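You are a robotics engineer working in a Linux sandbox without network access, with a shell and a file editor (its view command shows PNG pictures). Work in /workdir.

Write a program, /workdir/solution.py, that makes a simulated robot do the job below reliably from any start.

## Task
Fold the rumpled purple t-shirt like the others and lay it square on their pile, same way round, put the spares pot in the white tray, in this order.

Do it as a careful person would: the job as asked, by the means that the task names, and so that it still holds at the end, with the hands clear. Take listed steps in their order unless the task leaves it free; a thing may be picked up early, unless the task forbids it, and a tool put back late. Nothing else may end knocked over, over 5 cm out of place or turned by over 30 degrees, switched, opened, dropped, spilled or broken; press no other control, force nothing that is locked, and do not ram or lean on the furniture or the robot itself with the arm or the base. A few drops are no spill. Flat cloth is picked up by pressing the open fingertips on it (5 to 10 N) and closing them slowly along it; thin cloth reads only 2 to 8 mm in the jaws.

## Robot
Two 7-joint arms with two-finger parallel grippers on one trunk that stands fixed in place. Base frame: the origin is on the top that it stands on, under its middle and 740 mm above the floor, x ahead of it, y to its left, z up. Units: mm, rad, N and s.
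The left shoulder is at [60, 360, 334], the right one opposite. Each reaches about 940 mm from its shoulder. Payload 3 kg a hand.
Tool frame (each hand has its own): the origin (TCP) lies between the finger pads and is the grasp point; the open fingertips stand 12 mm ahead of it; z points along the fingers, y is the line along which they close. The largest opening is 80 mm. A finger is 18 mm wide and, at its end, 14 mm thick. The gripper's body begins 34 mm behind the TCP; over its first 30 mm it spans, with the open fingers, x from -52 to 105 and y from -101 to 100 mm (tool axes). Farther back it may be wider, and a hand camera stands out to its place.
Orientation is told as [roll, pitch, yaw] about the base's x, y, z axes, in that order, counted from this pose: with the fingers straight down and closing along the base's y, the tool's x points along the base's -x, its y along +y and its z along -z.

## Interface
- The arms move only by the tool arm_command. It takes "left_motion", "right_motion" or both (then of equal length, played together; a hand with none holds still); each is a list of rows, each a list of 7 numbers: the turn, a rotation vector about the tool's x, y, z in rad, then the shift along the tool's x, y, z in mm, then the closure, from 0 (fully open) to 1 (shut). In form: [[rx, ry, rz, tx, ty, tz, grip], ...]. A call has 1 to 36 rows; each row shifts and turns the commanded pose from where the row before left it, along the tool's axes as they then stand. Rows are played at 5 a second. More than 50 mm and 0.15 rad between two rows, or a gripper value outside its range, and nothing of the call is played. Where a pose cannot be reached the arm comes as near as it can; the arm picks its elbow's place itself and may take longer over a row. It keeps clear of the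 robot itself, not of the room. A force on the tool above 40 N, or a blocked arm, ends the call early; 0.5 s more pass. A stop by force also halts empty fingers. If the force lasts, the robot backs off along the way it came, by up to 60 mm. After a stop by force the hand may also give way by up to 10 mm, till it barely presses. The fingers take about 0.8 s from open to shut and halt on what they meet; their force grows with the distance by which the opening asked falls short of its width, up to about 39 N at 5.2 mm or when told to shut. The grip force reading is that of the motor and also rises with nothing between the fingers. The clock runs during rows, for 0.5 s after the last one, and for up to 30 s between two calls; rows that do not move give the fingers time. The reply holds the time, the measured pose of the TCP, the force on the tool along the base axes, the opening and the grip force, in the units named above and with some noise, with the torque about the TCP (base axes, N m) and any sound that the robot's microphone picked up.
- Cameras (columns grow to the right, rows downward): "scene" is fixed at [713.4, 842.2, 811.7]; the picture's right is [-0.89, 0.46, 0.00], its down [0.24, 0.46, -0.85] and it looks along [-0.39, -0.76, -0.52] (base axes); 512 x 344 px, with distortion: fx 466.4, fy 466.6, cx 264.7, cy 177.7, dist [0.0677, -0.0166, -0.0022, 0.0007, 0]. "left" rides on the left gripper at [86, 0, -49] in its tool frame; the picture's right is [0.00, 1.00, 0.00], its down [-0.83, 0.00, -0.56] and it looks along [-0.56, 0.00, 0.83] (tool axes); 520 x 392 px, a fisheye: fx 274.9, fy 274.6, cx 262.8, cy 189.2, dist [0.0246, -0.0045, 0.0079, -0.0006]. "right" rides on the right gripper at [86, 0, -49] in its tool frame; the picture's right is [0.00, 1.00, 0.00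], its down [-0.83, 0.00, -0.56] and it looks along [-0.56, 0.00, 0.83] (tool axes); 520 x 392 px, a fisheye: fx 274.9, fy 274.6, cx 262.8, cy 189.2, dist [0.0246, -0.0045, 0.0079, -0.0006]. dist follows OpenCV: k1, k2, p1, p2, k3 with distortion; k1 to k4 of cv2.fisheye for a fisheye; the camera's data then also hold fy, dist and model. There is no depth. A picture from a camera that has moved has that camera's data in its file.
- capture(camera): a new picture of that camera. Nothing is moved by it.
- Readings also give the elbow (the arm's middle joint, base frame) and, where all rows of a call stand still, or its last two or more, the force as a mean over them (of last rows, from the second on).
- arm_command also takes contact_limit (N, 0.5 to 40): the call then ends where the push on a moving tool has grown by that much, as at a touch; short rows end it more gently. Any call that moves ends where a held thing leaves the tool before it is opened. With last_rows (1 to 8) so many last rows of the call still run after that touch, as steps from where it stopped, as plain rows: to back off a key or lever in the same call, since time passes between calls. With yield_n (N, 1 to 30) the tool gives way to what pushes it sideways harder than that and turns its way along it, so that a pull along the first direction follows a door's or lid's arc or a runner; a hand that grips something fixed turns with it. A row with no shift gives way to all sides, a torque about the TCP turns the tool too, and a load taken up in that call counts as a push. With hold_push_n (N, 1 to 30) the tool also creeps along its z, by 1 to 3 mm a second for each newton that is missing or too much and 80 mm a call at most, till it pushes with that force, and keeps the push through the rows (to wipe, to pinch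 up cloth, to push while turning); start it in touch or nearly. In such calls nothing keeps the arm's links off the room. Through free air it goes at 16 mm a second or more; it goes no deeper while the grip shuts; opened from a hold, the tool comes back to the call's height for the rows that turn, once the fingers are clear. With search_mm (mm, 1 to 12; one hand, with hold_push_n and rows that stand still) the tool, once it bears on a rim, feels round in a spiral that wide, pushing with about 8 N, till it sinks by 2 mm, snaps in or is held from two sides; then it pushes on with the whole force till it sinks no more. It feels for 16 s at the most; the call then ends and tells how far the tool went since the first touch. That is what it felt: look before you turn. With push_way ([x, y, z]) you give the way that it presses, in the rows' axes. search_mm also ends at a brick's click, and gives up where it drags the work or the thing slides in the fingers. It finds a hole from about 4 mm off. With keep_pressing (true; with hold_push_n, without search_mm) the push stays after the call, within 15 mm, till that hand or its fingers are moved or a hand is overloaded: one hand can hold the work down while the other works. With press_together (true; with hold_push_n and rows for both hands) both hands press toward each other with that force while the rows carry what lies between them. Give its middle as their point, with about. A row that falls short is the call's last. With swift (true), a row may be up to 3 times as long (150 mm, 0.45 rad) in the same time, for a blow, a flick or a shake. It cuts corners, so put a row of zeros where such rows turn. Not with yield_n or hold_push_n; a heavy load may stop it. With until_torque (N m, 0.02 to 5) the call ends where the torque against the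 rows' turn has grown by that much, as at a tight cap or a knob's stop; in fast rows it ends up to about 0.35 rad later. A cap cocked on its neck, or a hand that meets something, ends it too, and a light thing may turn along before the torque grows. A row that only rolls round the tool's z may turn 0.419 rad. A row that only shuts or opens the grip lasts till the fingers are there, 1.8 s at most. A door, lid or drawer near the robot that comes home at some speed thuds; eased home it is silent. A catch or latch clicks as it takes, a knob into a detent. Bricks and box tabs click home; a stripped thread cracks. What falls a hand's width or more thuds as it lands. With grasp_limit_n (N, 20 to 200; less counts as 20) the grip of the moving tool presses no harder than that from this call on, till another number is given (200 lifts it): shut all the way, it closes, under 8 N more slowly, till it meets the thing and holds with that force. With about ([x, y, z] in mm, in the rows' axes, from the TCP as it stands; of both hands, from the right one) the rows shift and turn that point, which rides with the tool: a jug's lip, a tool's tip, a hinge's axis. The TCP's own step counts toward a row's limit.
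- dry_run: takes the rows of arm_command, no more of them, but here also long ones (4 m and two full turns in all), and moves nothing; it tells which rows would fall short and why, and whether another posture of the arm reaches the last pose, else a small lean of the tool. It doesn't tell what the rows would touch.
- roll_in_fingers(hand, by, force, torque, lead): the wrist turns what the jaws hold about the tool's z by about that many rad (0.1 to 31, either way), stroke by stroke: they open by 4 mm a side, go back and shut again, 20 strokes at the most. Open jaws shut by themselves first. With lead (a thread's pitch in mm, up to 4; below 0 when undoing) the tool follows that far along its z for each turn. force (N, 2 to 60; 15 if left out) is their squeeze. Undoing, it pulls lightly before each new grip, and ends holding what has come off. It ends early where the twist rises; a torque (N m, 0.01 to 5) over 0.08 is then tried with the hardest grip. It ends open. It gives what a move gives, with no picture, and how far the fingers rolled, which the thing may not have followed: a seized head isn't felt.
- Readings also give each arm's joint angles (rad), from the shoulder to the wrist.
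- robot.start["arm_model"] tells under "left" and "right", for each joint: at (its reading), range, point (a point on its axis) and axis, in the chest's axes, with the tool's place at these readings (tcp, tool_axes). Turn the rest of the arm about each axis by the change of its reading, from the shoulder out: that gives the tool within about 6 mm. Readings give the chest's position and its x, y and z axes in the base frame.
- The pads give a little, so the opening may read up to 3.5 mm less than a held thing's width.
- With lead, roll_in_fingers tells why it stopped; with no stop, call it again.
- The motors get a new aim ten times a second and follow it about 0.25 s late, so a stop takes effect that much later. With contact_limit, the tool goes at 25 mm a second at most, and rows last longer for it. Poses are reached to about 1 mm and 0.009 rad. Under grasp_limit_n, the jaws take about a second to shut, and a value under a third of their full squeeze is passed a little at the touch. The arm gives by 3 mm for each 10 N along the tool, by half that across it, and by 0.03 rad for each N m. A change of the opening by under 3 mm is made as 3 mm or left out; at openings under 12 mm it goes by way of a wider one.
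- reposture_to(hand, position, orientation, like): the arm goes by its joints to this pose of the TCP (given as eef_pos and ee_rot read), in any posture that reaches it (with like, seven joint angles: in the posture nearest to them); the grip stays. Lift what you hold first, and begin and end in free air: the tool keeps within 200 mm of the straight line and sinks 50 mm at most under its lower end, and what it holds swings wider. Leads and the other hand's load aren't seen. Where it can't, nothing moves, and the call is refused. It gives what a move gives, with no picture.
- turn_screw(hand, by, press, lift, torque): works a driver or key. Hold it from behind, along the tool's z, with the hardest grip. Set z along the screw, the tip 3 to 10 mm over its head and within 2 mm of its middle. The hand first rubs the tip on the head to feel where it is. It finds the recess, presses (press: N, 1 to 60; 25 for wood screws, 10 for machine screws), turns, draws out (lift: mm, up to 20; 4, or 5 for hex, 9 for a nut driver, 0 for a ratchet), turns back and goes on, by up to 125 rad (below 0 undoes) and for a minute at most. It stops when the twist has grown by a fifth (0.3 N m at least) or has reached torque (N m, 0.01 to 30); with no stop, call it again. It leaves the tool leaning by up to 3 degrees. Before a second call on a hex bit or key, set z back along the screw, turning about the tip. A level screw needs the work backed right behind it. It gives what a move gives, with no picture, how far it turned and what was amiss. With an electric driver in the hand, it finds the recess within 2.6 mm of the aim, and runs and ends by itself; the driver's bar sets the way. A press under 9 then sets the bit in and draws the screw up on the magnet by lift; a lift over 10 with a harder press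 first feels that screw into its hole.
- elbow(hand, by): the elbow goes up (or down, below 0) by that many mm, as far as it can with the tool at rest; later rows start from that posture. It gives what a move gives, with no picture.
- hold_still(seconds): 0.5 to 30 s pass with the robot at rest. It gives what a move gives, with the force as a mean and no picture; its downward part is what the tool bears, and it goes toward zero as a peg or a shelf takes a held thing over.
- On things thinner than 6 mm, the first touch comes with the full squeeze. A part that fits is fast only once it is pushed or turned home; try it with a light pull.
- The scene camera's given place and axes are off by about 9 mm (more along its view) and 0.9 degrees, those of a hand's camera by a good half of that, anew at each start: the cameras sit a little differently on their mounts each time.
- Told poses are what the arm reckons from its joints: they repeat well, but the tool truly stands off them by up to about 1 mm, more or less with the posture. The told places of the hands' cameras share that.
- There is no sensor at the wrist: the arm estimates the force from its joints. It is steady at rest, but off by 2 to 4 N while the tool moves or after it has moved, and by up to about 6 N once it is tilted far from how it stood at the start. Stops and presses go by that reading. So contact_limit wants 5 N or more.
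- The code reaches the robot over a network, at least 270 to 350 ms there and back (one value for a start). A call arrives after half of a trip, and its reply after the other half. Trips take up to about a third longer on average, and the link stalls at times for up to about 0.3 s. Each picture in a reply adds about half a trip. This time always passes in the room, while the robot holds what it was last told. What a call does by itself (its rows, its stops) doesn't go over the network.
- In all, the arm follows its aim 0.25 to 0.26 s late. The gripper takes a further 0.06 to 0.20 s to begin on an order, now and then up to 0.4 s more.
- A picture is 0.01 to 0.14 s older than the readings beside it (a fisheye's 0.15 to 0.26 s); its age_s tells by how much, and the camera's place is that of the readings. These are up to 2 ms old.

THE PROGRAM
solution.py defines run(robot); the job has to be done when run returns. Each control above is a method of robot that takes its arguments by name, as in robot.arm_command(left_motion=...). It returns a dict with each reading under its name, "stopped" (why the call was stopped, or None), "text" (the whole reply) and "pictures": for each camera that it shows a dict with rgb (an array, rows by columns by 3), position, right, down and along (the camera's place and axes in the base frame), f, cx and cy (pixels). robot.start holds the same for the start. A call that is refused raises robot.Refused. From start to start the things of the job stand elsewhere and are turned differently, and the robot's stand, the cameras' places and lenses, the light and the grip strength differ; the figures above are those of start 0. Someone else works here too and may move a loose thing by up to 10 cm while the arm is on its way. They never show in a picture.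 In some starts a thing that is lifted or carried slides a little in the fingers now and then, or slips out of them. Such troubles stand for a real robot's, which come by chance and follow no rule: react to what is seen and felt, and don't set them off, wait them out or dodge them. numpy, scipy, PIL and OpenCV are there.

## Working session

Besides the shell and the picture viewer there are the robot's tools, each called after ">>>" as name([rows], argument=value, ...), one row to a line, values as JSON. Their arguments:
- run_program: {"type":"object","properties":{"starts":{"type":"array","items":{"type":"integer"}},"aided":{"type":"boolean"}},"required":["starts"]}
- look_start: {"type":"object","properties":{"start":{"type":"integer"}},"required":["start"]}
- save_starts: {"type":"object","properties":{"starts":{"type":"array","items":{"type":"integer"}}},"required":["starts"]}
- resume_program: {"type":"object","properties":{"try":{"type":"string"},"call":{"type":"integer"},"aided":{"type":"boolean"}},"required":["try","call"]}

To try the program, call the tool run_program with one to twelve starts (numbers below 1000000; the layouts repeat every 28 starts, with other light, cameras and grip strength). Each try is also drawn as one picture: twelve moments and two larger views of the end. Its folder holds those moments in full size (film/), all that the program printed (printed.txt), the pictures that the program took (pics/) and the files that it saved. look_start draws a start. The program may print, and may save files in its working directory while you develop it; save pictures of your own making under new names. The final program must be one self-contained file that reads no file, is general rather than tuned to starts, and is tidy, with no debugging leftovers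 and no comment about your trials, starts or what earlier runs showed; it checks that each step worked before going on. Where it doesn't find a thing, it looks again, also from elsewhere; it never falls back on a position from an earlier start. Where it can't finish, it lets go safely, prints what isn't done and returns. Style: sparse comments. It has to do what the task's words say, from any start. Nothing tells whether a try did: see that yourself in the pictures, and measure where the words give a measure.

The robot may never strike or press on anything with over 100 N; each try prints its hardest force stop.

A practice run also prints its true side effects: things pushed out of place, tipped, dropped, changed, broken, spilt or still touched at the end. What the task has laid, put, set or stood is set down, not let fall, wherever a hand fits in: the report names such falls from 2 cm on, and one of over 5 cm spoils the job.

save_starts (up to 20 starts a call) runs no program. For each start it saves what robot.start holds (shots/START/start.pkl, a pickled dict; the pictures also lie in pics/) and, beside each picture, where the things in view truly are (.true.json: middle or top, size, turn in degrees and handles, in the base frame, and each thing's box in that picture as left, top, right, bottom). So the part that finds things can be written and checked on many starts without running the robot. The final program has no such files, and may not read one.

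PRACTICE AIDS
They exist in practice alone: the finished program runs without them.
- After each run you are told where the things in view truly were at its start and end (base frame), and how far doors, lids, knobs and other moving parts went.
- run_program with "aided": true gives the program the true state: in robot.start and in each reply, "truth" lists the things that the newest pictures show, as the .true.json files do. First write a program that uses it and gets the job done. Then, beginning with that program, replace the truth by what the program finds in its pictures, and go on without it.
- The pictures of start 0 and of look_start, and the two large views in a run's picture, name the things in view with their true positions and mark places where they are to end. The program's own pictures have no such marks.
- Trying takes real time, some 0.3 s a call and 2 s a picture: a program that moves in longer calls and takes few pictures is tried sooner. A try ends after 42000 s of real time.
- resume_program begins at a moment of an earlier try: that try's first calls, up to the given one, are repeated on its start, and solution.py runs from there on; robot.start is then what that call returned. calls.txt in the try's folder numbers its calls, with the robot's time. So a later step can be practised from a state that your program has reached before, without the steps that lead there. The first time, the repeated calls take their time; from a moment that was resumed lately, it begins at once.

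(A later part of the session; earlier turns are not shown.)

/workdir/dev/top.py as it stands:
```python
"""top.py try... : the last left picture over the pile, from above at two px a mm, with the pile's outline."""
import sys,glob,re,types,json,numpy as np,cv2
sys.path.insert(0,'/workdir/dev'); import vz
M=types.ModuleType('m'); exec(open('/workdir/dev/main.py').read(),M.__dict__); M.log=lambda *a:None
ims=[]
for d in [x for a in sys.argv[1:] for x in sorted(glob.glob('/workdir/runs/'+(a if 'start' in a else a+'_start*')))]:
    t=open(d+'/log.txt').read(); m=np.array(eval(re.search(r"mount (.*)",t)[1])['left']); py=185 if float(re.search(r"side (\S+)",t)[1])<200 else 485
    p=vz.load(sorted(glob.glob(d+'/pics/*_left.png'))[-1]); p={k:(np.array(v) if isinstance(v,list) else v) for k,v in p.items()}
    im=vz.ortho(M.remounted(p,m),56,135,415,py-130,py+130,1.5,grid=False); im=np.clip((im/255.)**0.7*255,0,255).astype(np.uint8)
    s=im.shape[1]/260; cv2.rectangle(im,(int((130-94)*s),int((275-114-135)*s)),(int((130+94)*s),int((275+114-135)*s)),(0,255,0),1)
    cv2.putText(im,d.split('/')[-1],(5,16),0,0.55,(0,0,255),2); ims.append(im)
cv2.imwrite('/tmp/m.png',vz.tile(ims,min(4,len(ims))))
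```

>>> resume_program(try="047_start61", call=63, aided=true)

```text
start 61: the program ran to its end; ended at 231 s after 21 calls; force stops 0; side effects: none; picture: runs/054_start61/film.png
truly, at the start (base frame, mm): purple t-shirt middle [270.0, 14.0, 22.0], its own corners (two of the hem, then the upper outer ends) [[309.0, 54.0, 3.0], [268.0, 7.0, 2.0], [217.0, 60.0, 1.0], [352.0, -78.0, 1.0]], the middle of its top edge [239.0, -35.0, 2.0], 22% lying open; spares pot middle [168.0, -218.0, 17.0], turned 78.0 degrees; order tray top [343.0, -257.0, 4.0], turned 10.0 degrees; white tray middle [343.0, -257.0, 11.0], turned 10.0 degrees
truly, at the end (base frame, mm): purple t-shirt middle [281.0, 489.0, 56.0], its own corners (two of the hem, then the upper outer ends) [[193.0, 447.0, 50.0], [202.0, 546.0, 45.0], [244.0, 435.0, 68.0], [232.0, 547.0, 66.0]], the middle of its top edge [166.0, 495.0, 43.0], 26% lying open; spares pot middle [168.0, -218.0, 17.0], turned 78.0 degrees; order tray top [343.0, -257.0, 4.0], turned 10.0 degrees; folded purple t-shirt middle [275.0, 485.0, 31.0], turned 91.0 degrees; white tray middle [343.0, -257.0, 11.0], turned 10.0 degrees; folded purple t-shirt middle [265.0, 481.0, 10.0], turned 89.0 degrees
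```

```bash
cd /workdir; grep -E "^hang|^final|TEXT" runs/05[34]_*/log.txt | cut -c1-200; python3 dev/top.py 047_start61 052 053 054
```

```text
runs/053_start61/log.txt:hang lead 12.87 rise 0.0 corner 92.87 short -0.65 spread 59.22
runs/053_start61/log.txt:final [273.27, 487.51] [1.0, -0.03] 227.51 198.06 from [278.51, 483.97]
runs/054_start61/log.txt:hang lead 12.8 rise 0.0 corner 90.48 short 1.89 spread 51.37
runs/054_start61/log.txt:final [271.0, 490.0] [1.0, 0.0] 230.0 192.0 from [278.51, 483.97]
```

View /tmp/m.png

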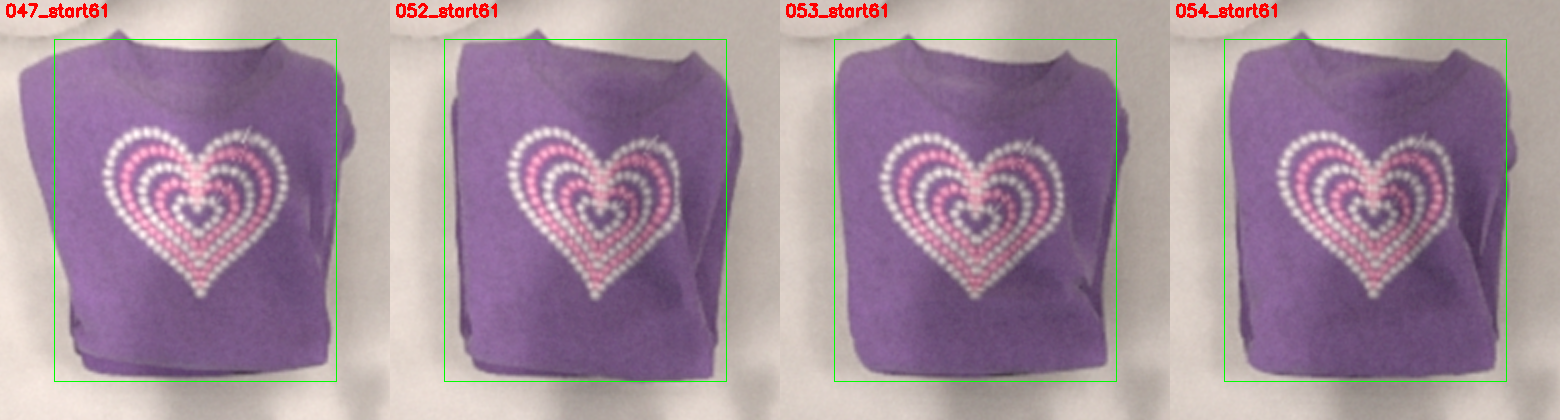

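```bash
cd /workdir; sed -n 1,520p dev/main.py
```

```text
"""Folds the rumpled t-shirt, lays it on the pile, then puts the spares pot in the white tray.

The shirt is hung from a sleeve, spread face down by one side, folded in three lengthwise and in
half across, and turned over on to the pile. Lengths are in mm, angles in degrees.
"""
import re
from contextlib import suppress

import cv2
import numpy as np
from numpy.linalg import norm
from scipy.ndimage import gaussian_filter1d
from scipy.optimize import least_squares
from scipy.spatial.transform import Rotation as Rot

HANDS = ("left", "right")
SHOULDER = {"left": np.array([60.0, 360.0, 334.0]), "right": np.array([60.0, -360.0, 334.0])}
FINGERS_DOWN = np.diag([-1.0, 1.0, -1.0])
CAMERA_PLACE, CAMERA_TILT = np.array([86.0, 0.0, -49.0]), 34.0
HAND_SPHERES = np.array([[0, -75, -60, 27], [0, -35, -60, 27], [0, 35, -60, 27], [0, 75, -60, 27],
                         [0, -45, -8, 14], [0, 45, -8, 14], [-36, 0, -55, 18], [88, 0, -50, 20],
                         [0, 0, -130, 46], [0, 0, -210, 52]], float)
GRID_X, GRID_Y = np.arange(-60.0, 640.0), np.arange(-860.0, 740.0)
UP = np.array([0.0, 0.0, 1.0])
AJAR, SHUT = 0.4, 1.0

SHIRT_LENGTH, SHIRT_HALF_WIDTH = 411.0, 140.0
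SLEEVE_TIP = (-80.0, 240.0)  # from the neck, along and across the shirt
FOLDED_LENGTH, FOLDED_WIDTH, PILE_TOP = 227.0, 187.0, 41.0
STRIP_WIDTH = 166.0  # narrower than the pile, as the side folds open a little while the packet hangs
SLIP = 14.0  # by which the packet's collar half grows when the fingers gather its fold
POT_MIDDLE, POT_GRIP = 17.0, 25.0


def log(*a):  #D
    with open("log.txt", "a") as f:  #D
        print(*[np.round(x, 2).tolist() if isinstance(x, (np.ndarray, float)) else x for x in a], file=f)  #D
#D
#D
class Setback(Exception):
    """A step did not work."""


class Blocked(Setback):
    """A move fell short."""


class Missed(Setback):
    """A grasp came up empty and disturbed nothing, so the step can be repeated."""


# ---------------------------------------------------------------- geometry

def unit(v):
    return np.asarray(v, float) / norm(v)


def heading(angle):
    return np.array([np.cos(np.radians(angle)), np.sin(np.radians(angle))])


def bearing(v):
    return np.degrees(np.arctan2(v[1], v[0]))


def farthest(points, direction):
    return points[np.argmax(points @ direction)]


def turn(axis, angle):
    return Rot.from_rotvec(np.radians(angle) * np.asarray(axis, float)).as_matrix()


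def tool(yaw=0.0, pitch=0.0, roll=0.0):
    """Turned about the vertical, then with the wrist leant to +x (pitch) and to -y (roll)."""
    return Rot.from_euler("zyx", [yaw, pitch, roll], degrees=True).as_matrix() @ FINGERS_DOWN


def pointing(fingers, camera_side=UP, spin=0.0):
    z = unit(fingers)
    x = unit(camera_side - z * (z @ camera_side))
    return np.stack([x, np.cross(z, x), z], 1) @ turn(UP, spin)


def leaning(way, lean):
    """Fingers down, with the camera and the wrist's lean toward a level direction."""
    way = np.array([*way, 0.0])
    return turn(np.cross(UP, way), lean) @ pointing(-UP, way)


def overhead(camera, tilt=0.0):
    Q = tool(0, CAMERA_TILT + tilt)
    return np.asarray(camera, float) - Q @ CAMERA_PLACE, Q, AJAR


def wrist_room(hand, p, Q):
    """How much farther the wrist is from the shoulder than in the fully bent arm."""
    joint = p - 210 * Q[:, 2] - SHOULDER[hand]
    to_elbow = 320 * UP + 0.3 * joint * [1, 1, 0] - joint
    return norm(joint + 88 * unit(to_elbow - Q[:, 2] * (to_elbow @ Q[:, 2]))) - 212


def within_reach(hand, p, yaw, pitch, room=15):
    """The pose, moved and leant as far as needed for the arm to be neither too bent nor too straight."""
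    aside = p[1] - SHOULDER[hand][1]
    p = np.array([max(p[0], SHOULDER[hand][0] + np.sqrt(max(0.0, 188 ** 2 - aside ** 2))), p[1], p[2]])
    while wrist_room(hand, p, tool(yaw, pitch)) < room and pitch < 45:
        pitch += 1
    while wrist_room(hand, p, tool(yaw, pitch)) > 470 and pitch > 0:
        pitch -= 1
    p[2] = max(p[2], pitch - 2)
    return p, tool(yaw, pitch)


def approaches(p, leans=(38, 44)):
    """The right hand's leaning postures at p, those clearest of the post and of its own base first."""
    def merit(azimuth, lean):
        Q = turn(UP, azimuth) @ tool(0, lean)
        centres, radii = p + HAND_SPHERES[:, :3] @ Q.T, HAND_SPHERES[:, 3]
        post = norm(centres[:, :2], axis=1) - radii - np.where(centres[:, 2] < 130, 62, 22)
        base = norm((centres - SHOULDER["right"])[:, :2], axis=1) - radii - np.where(centres[:, 2] < 45, 90, 70)
        return min(post.min(), base.min(), wrist_room("right", p, Q), 50) - 0.1 * abs(azimuth) - 3 * lean, Q
    rated = [merit(azimuth, lean) for azimuth in range(-90, 91, 10) for lean in leans]
    return [Q for _, Q in sorted(rated, key=lambda pair: -pair[0])]


def joints_for(model, p, Q, guess):
    """Joint angles near a guess, above all in the third joint, for a pose in the chest's frame."""
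    def error(q):
        place, rotation = np.array(model["tcp"], float), np.array(model["tool_axes"], float).T
        for point, axis, angle in reversed(list(zip(model["point"], model["axis"], q - model["at"]))):
            R = Rot.from_rotvec(angle * unit(axis)).as_matrix()
            place, rotation = point + R @ (place - point), R @ rotation
        return np.r_[place - p, 300 * Rot.from_matrix(rotation @ Q.T).as_rotvec(), (q - guess) * [3, 1, 9, 1, 1, 1, 1]]
    low, high = (np.array(model["range"]) + [0.05, -0.05]).T
    return least_squares(error, np.clip(guess, low + 0.01, high - 0.01), bounds=(low, high), max_nfev=30).x


def rows_between(poses):
    return [[float(x) for x in (*Rot.from_matrix(R.T @ Q).as_rotvec(), *(R.T @ (q - p)), closure)]
            for (p, R, _), (q, Q, closure) in zip(poses, poses[1:])]


class Frame:
    """Coordinates on the table: u along a direction, v to the right of it."""

    def __init__(self, origin, along):
        self.origin, self.U = np.asarray(origin, float), unit(along)
        self.V = np.array([self.U[1], -self.U[0]])

    def at(self, u, v, *z):
        return np.array([*(self.origin + u * self.U + v * self.V), *z])

    def of(self, points):
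        return (points - self.origin) @ self.U, (points - self.origin) @ self.V


# ---------------------------------------------------------------- cameras

def project(pic, points):
    d = np.asarray(points, float) - pic["position"]
    x, y, z = d @ pic["right"], d @ pic["down"], d @ pic["along"]
    r = np.hypot(x, y) + 1e-9
    t = np.arctan2(r, z)
    scale = t * np.polyval([*pic["dist"][::-1], 1], t * t) / r
    return np.stack([x * scale * pic["f"] + pic["cx"], y * scale * pic["fy"] + pic["cy"]], -1)


def rays(pic, pixels):
    a, b = (pixels[..., 0] - pic["cx"]) / pic["f"], (pixels[..., 1] - pic["cy"]) / pic["fy"]
    t = r = np.hypot(a, b) + 1e-9
    for _ in range(8):
        t = r / np.polyval([*pic["dist"][::-1], 1], t * t)
    local = np.stack([a / r * np.sin(t), b / r * np.sin(t), np.cos(t)], -1)
    return local @ np.array([pic["right"], pic["down"], pic["along"]])


def on_plane(pic, pixels, level, axis=2):
    d = rays(pic, pixels)
    return pic["position"] + d * ((level - pic["position"][axis]) / d[..., axis])[..., None]


def remounted(pic, mount):
    """The picture with its camera shifted and turned on its mount."""
    axes = np.array([pic["right"], pic["down"], pic["along"]], float)
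    right, down, along = Rot.from_rotvec(mount[3:6]).as_matrix() @ axes
    return {**pic, "position": pic["position"] + mount[:3] @ axes, "right": right, "down": down, "along": along}


def from_above(pic, image, z):
    """An image laid on to the table grid at height z."""
    X, Y = np.meshgrid(GRID_X, GRID_Y, indexing="ij")
    pixels = project(pic, np.stack([X, Y, np.full_like(X, z)], -1)).astype(np.float32)
    return cv2.remap(np.asarray(image, np.float32), pixels[..., 0], pixels[..., 1], cv2.INTER_LINEAR)


def tints(pic):
    """Blue and red against green (log ratios), with the light's colour taken out."""
    image = cv2.GaussianBlur(np.asarray(pic["rgb"], np.float32), (0, 0), 0.7) + 4
    r, g, b = np.moveaxis(np.log(image), 2, 0)
    blue, red = b - g, r - g
    pale = (image.mean(2) > 80) & (image.max(2) < 250) & (np.abs(blue) < 0.25) & (np.abs(red) < 0.3)
    if pale.sum() > 500:
        return blue - np.median(blue[pale]), red - np.median(red[pale])
    return blue, red


def purple(pic):
    """Above zero where there is purple cloth."""
    blue, red = tints(pic)
    return np.minimum(blue, 1.8 * red) - 0.24


def pink(blue, red):
    return (red > 0.25) & (red > blue + 0.12) & (blue > 0.03)


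def brightness(pic):
    return np.log(np.asarray(pic["rgb"], np.float32).mean(2) + 8)


def past_gripper(pic):
    """Where the picture shows the room rather than the hand's own fingers."""
    clear = np.ones(pic["rgb"].shape[:2])
    clear[275:, :205] = clear[275:, 315:] = clear[345:] = 0
    return clear


def contours(mask):
    found = cv2.findContours(mask.astype(np.uint8), cv2.RETR_EXTERNAL, cv2.CHAIN_APPROX_NONE)[0]
    return sorted(found, key=cv2.contourArea, reverse=True)


def on_table(contour):
    return contour[:, 0, ::-1] + np.array([GRID_X[0], GRID_Y[0]])


# ---------------------------------------------------------------- finding things

def find_shirt(pic, y_limit, z=4.0):
    """The loose shirt's outline, counter-clockwise."""
    found = contours((from_above(pic, purple(pic), z) > 0) & (GRID_Y < y_limit))
    if found and cv2.contourArea(found[0]) > 8000:
        return on_table(found[0])


def find_cuff(outline):
    """A short straight edge between two square corners: each corner with its inward direction."""
    if outline is None:
        return None
    ring = gaussian_filter1d(np.tile(outline, (3, 1)), 2, axis=0)
    walked = np.r_[0, np.cumsum(norm(np.diff(ring, axis=0), axis=1))]
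    ring = np.stack([np.interp(np.arange(walked[-1]), walked, ring[:, k]) for k in (0, 1)], 1)
    best, cuff = 2.7, None
    for i in range(len(ring) // 3, 2 * len(ring) // 3):
        for j in range(i + 78, i + 100, 3):
            edge = Frame(ring[i + 7], ring[j - 7] - ring[i + 7])
            ends, sides = ring[[i - 3, j + 3]], [unit(ring[i - 17] - ring[i - 3]), unit(ring[j + 17] - ring[j + 3])]
            cost = np.abs(edge.of(ring[i + 7:j - 7])[1]).mean() + 3 * sum(norm(s + edge.V) for s in sides)
            if cost < best:
                best = cost
                cuff = [(p + s * edge.of(p)[1], unit(s + k * edge.U)) for p, s, k in zip(ends, sides, (1, -1))]
    log("   cuff", best)  #D
    return cuff


def find_print(pic, z):
    """The points of the heart that is printed on a shirt's front."""
    blue, red = tints(pic)
    cloth = from_above(pic, (np.minimum(blue, 1.8 * red) > 0.3) & (blue > red + 0.12), z) > 0.5
    rest = cv2.morphologyEx((~cloth).astype(np.uint8), cv2.MORPH_CLOSE, np.ones((11, 11)))
    _, labels, stats, _ = cv2.connectedComponentsWithStats(rest)
    for label, (_, _, width, height, area) in enumerate(stats):
        if label and 5000 < area < 11000 and max(width, height) < 140:
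            return np.argwhere(labels == label) + [GRID_X[0], GRID_Y[0]]


def find_heart(pic):
    heart = find_print(pic, PILE_TOP)
    return None if heart is None else heart.mean(0)


def find_pile(pic, top=PILE_TOP):
    """The pile's frame (u runs from the collars to the folded edges), its length and its width."""
    heart = find_print(pic, top)
    if heart is None:
        return None
    for contour in contours(from_above(pic, purple(pic), top - 8) > 0):
        outline = on_table(contour).astype(np.float32)
        if cv2.pointPolygonTest(outline, tuple(heart.mean(0)), False) > 0:
            a, b, c, _ = cv2.boxPoints(cv2.minAreaRect(outline))
            across, along = sorted((b - a, c - b), key=lambda side: abs(np.mean(((heart - heart.mean(0)) @ unit(side)) ** 3)))
            if 190 < norm(along) < 270 and 150 < norm(across) < 230:
                to_tip = np.mean(((heart - heart.mean(0)) @ along) ** 3)
                log("   skew", float(to_tip / np.std(heart @ along) ** 3), float(np.mean(((heart - heart.mean(0)) @ across) ** 3) / np.std(heart @ across) ** 3))  #D
                return Frame((a + c) / 2, along * np.sign(to_tip)), norm(along), norm(across)


def find_edge(pic):
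    """Points on the table's front edge, where the top gives way to the dark floor."""
    clear = cv2.erode(from_above(pic, past_gripper(pic), 0), np.ones((21, 21))) > 0.99
    level = cv2.GaussianBlur(from_above(pic, brightness(pic), 0), (0, 0), 1.5)
    drop = (level[:-6] - level[6:]) * (clear[:-6] & clear[6:]) * (GRID_X[3:-3, None] > 380)
    columns = np.flatnonzero((np.abs(GRID_Y - pic["position"][1]) < 350) & (GRID_Y % 10 == 0))
    rows = drop[:, columns].argmax(0)
    points = np.stack([GRID_X[rows + 3], GRID_Y[columns], 0 * rows], 1)[drop[rows, columns] > 0.35]
    if len(points) >= 10:
        points = points[np.abs(points[:, 0] - np.median(points[:, 0])) < 10]
    if len(points) >= 10:
        return points


def find_pot(pic):
    blue, red = tints(pic)
    on_shirt = cv2.blur(((purple(pic) > 0) & (blue > red)).astype(np.float32), (31, 31)) > 0.08
    patches = (pink(blue, red) & ~on_shirt).astype(np.uint8)
    for contour in contours(cv2.morphologyEx(patches, cv2.MORPH_CLOSE, np.ones((5, 5)))):
        m = cv2.moments(cv2.convexHull(contour))
        if m["m00"] > 20:
            place = on_plane(pic, np.array([m["m10"], m["m01"]]) / m["m00"], POT_MIDDLE)
            sight = place - pic["position"]
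            if 28 < np.sqrt(m["m00"]) * norm(sight) / pic["f"] < 52 and sight @ pic["along"] > 0:
                return place[:2]


def find_tray(pic, near=None):
    """The tray's frame: four straight rims of the right size round a plain, pale floor.

    Near a known frame, two rims will do.
    """
    blue, red = tints(pic)
    pale = (np.abs(blue) < 0.2) & (np.abs(red) < 0.2)
    pale = cv2.erode(from_above(pic, pale * past_gripper(pic), 20), np.ones((9, 9))) > 0.9
    by_pot = cv2.dilate(from_above(pic, pink(blue, red), 20), np.ones((25, 25))) > 0.5
    level = cv2.GaussianBlur(from_above(pic, brightness(pic), 20), (0, 0), 1.3)
    slope = np.stack(np.gradient(level), -1) * pale[..., None]
    X, Y = np.meshgrid(GRID_X[::2], GRID_Y[::2], indexing="ij")

    def halved(image):
        return np.pad(cv2.resize(image.astype(np.float32), X.shape[::-1], interpolation=cv2.INTER_AREA), 45)

    def mean_at(image, offsets):
        corners = np.round(np.array(offsets) / 2).astype(int) + 45
        return sum(image[i:i + X.shape[0], j:j + X.shape[1]] for i, j in corners) / len(offsets)

    busy = halved((np.minimum(norm(slope, axis=2) / 0.02, 1) + ~pale) * ~by_pot)
    best, tray = 0.38 if near else 0.55, None
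    for angle in [bearing(near.U)] if near else range(0, 180, 4):
        f, steps = Frame((0, 0), heading(angle)), np.linspace(-1, 1, 7)
        rim = halved(np.clip((np.abs(slope @ f.U) - np.abs(slope @ f.V)) / 0.015, -1, 1))
        rim = cv2.GaussianBlur(rim, (0, 0), 1)
        sides = [mean_at(rim, [f.at(u, 34 * t) for t in steps]) for u in (-62, 62)]
        sides += [-mean_at(rim, [f.at(48 * t, v) for t in steps]) for v in (-47, 47)]
        if near:
            sides = [np.maximum(*sides[:2]), np.maximum(*sides[2:])]
        floor = mean_at(busy, [f.at(u, v) for u in (-32, 0, 32) for v in (-18, 0, 18)])
        score = (np.mean(sides, 0) + np.min(sides, 0) - floor) / 2
        if near:
            score *= np.hypot(X - near.origin[0], Y - near.origin[1]) < 12
        if score.max() > best:
            best, tray = score.max(), Frame((X.flat[score.argmax()], Y.flat[score.argmax()]), f.U)
    log("   tray", float(best), tray and tray.origin)  #D
    return tray


def largest_cloth(pic):
    found = contours(purple(pic) > 0)
    if not found or cv2.contourArea(found[0]) < 1500:
        raise Setback("no cloth hangs where it should")
    return found[0]


def lowest_ray(pic):
    """The line of sight to the lowest point of the shirt that hangs before a level camera.

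    The hem's opening is too dark to show a colour, so dark patches count unless they reach down to the table.
    """
    grey = cv2.blur(np.asarray(pic["rgb"], np.float32).mean(2), (3, 3))
    cloth = cv2.drawContours(np.zeros(grey.shape, np.uint8), [largest_cloth(pic)], 0, 1, -1)
    for patch in contours((grey < np.median(grey[cloth > 0]) + 40) & (cloth == 0))[:40]:
        if rays(pic, patch[:, 0].astype(float))[:, 2].min() > -0.12:
            cv2.drawContours(cloth, [patch], 0, 1, -1)
    lines = rays(pic, contours(cv2.morphologyEx(cloth, cv2.MORPH_OPEN, np.ones((3, 3))))[0][:, 0].astype(float))
    return pic["position"], unit(lines[lines[:, 2] < lines[:, 2].min() + 0.006].mean(0))


def find_tip(pic, near):
    """The lowest point of the sleeve that hangs over the table's edge."""
    outline = on_plane(pic, largest_cloth(pic)[:, 0].astype(float), near[0], 0)
    outline = outline[norm(outline - near, axis=1) < 90]
    if not len(outline):
        raise Setback("the sleeve does not hang over the table's edge")
    return farthest(outline, -UP)


def find_corner(pic, frame, z):
    """How far to the left the hanging packet's collar half reaches at its lower end."""
    outline = np.concatenate(contours(purple(pic) > 0)[:4] or [np.zeros((1, 1, 2))])[:, 0].astype(float)
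    outline = on_plane(pic, outline[rays(pic, outline)[:, 2] < -0.5], z)[:, :2]
    u, v = frame.of(outline)
    outline = outline[(np.abs(u) < 80) & (v < -30) & (v > -150)]
    if len(outline) > 20:
        return -frame.of(farthest(outline, -frame.V - 0.6 * frame.U))[1]


def crossing(lines):
    """The point nearest to some lines, and its greatest distance from them."""
    across = [np.eye(3) - np.outer(d, d) for _, d in lines]
    point = np.linalg.solve(sum(across), sum(A @ o for A, (o, _) in zip(across, lines)))
    return point, max(norm(A @ (point - o)) for A, (o, _) in zip(across, lines))


def calibrate(pics):
    """The camera's true seat on its mount: that under which its pictures agree about the landmarks."""
    def pixel(pic, place, z):
        return None if place is None else project(pic, [*place, z])

    def miss(pic, seen, point):
        d, w = rays(pic, seen), point - pic["position"]
        return (w - d * (d @ w)) / (1 + norm(w) / 400)

    def residuals(x, with_pot):
        r = [x[:3] / 4, x[3:6] / 0.007, [(x[10] - PILE_TOP) / 4]]
        for pic, (pot, heart, edge) in zip(pics, marks):
            pic = remounted(pic, x)
            if pot is not None and with_pot:
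                r.append(miss(pic, pot, np.array([*x[6:8], POT_MIDDLE])))
            if heart is not None:
                r.append(miss(pic, heart, x[8:11]))
            if edge is not None:
                r.append((on_plane(pic, edge, 0)[:, 0] - x[11]) / np.sqrt(len(edge) / 2))
        return np.concatenate(r)

    marks = []
    for pic in pics:
        edge = find_edge(pic)
        marks.append((pixel(pic, find_pot(pic), POT_MIDDLE), pixel(pic, find_heart(pic), PILE_TOP),
                      None if edge is None else project(pic, edge)))
    for with_pot in (True, False):
        x = np.array([0.0] * 6 + [*pics[0]["position"][:2]] * 2 + [PILE_TOP, pics[0]["position"][0]])
        for loss in ("linear", "soft_l1"):
            x = least_squares(residuals, x, loss=loss, f_scale=1.5, x_scale=[5] * 3 + [0.01] * 3 + [50] * 6,
                              args=(with_pot,)).x
        log("   calibrate", x[:3], np.degrees(x[3:6]), x[6:], float(np.abs(residuals(x, with_pot)).max()), ["".join("-+"[m is not None] for m in k) for k in marks])  #D
        if np.abs(residuals(x, with_pot)).max() < 5:
            return x[:6]
    return np.zeros(6)


# ---------------------------------------------------------------- moving

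class Arms:
    def __init__(self, robot):
        self.robot, self.reply = robot, robot.start
        self.aim = {hand: self.measured(hand, 0.0) for hand in HANDS}
        self.mount = {hand: np.zeros(6) for hand in HANDS}

    def measured(self, hand, closure):
        rotation = Rot.from_euler("xyz", self.reply[hand + "_ee_rot"]).as_matrix() @ FINGERS_DOWN
        return np.array(self.reply[hand + "_eef_pos"], float), rotation, closure

    def place(self, hand):
        return self.aim[hand][0]

    def width(self, hand):
        return self.reply[hand + "_width"]

    def holds(self, hand):
        return self.aim[hand][2] == SHUT and self.width(hand) > 1.2

    def look(self, hand):
        reply = self.robot.capture(camera=hand)
        log("   look", hand, [(t.get("own_corners"), t.get("neck"), t.get("corners"), t.get("top_z")) for t in reply.get("truth") or [] if t["name"] == "purple t-shirt"])  #D
        return remounted(reply["pictures"][hand], self.mount[hand])

    def path(self, ways, step):
        at = {hand: self.aim[hand] for hand in HANDS if any(hand in way for way in ways)}
        path = []
        for way in ways:
            legs, rows = {}, way.get("rows", 1)
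            for hand, (p, R, g) in at.items():
                goal = (*way.get(hand, ()), None, None, None)
                q, Q, c = (old if new is None else new for old, new in zip((p, R, g), goal))
                twist = Rot.from_matrix(R.T @ Q).as_rotvec()
                legs[hand] = p, q - p, R, twist, c, g - c
                rows = max(rows, int(np.ceil(max(norm(q - p) / step, norm(twist) / 0.13))))
            for t in np.linspace(0, 1, rows + 1)[1:]:
                at = {hand: (p + t * shift, R @ Rot.from_rotvec(t * twist).as_matrix(), c + (1 - t) * back)
                      for hand, (p, shift, R, twist, c, back) in legs.items()}
                path.append(at)
        return path

    def go(self, *ways, step=45.0, **options):
        """Moves through ways, each {hand: (place, rotation, closure), "rows": least number of rows}.

        Parts that are None or left out stay. Returns whether a contact_limit ended the move.
        """
        path, jolts = self.path(ways, step) if any(ways) else [], 0
        while path:
            part, path, motions = path[:36], path[36:], {}
            held = [hand for hand in part[0] if self.holds(hand) and all(at[hand][2] == SHUT for at in part)]
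            for hand in part[0]:
                motions[hand + "_motion"] = rows_between([self.aim[hand]] + [at[hand] for at in part])
            self.reply = self.robot.arm_command(**motions, **options)
            ended = self.reply["stopped"] or ("out of reach" in self.reply["text"] and "out of reach")
            for hand, goal in part[-1].items():
                actual = self.measured(hand, goal[2])
                log(f"  {hand[0]} n={len(part)} t={self.reply['clock']}", actual[0], "off", actual[0] - goal[0], "w", self.width(hand), "F", self.reply[hand + "_force"], "q", np.round(self.reply[hand + "_joint angles"], 1))  #D
                drifted = abs(goal[0][2]) > 30 and norm(actual[0] - goal[0]) > 2.5
                self.aim[hand] = actual if ended or drifted else goal
            if ended:  #D
                log("   TEXT", ended, [l for l in self.reply["text"].split("\n") if "joints allow" not in l and not l.startswith(("left_", "right_", "chest", "clock"))])  #D
            if not all(self.holds(hand) for hand in held):
                raise Setback("what was held slipped from the fingers")
            if self.reply["stopped"] and "contact_limit" in options:
                return True
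            row = self.jolted_row()
            if row and jolts < 2:
                jolts += 1
                self.aim.update({hand: self.measured(hand, goal[2]) for hand, goal in part[row - 1].items()})
```

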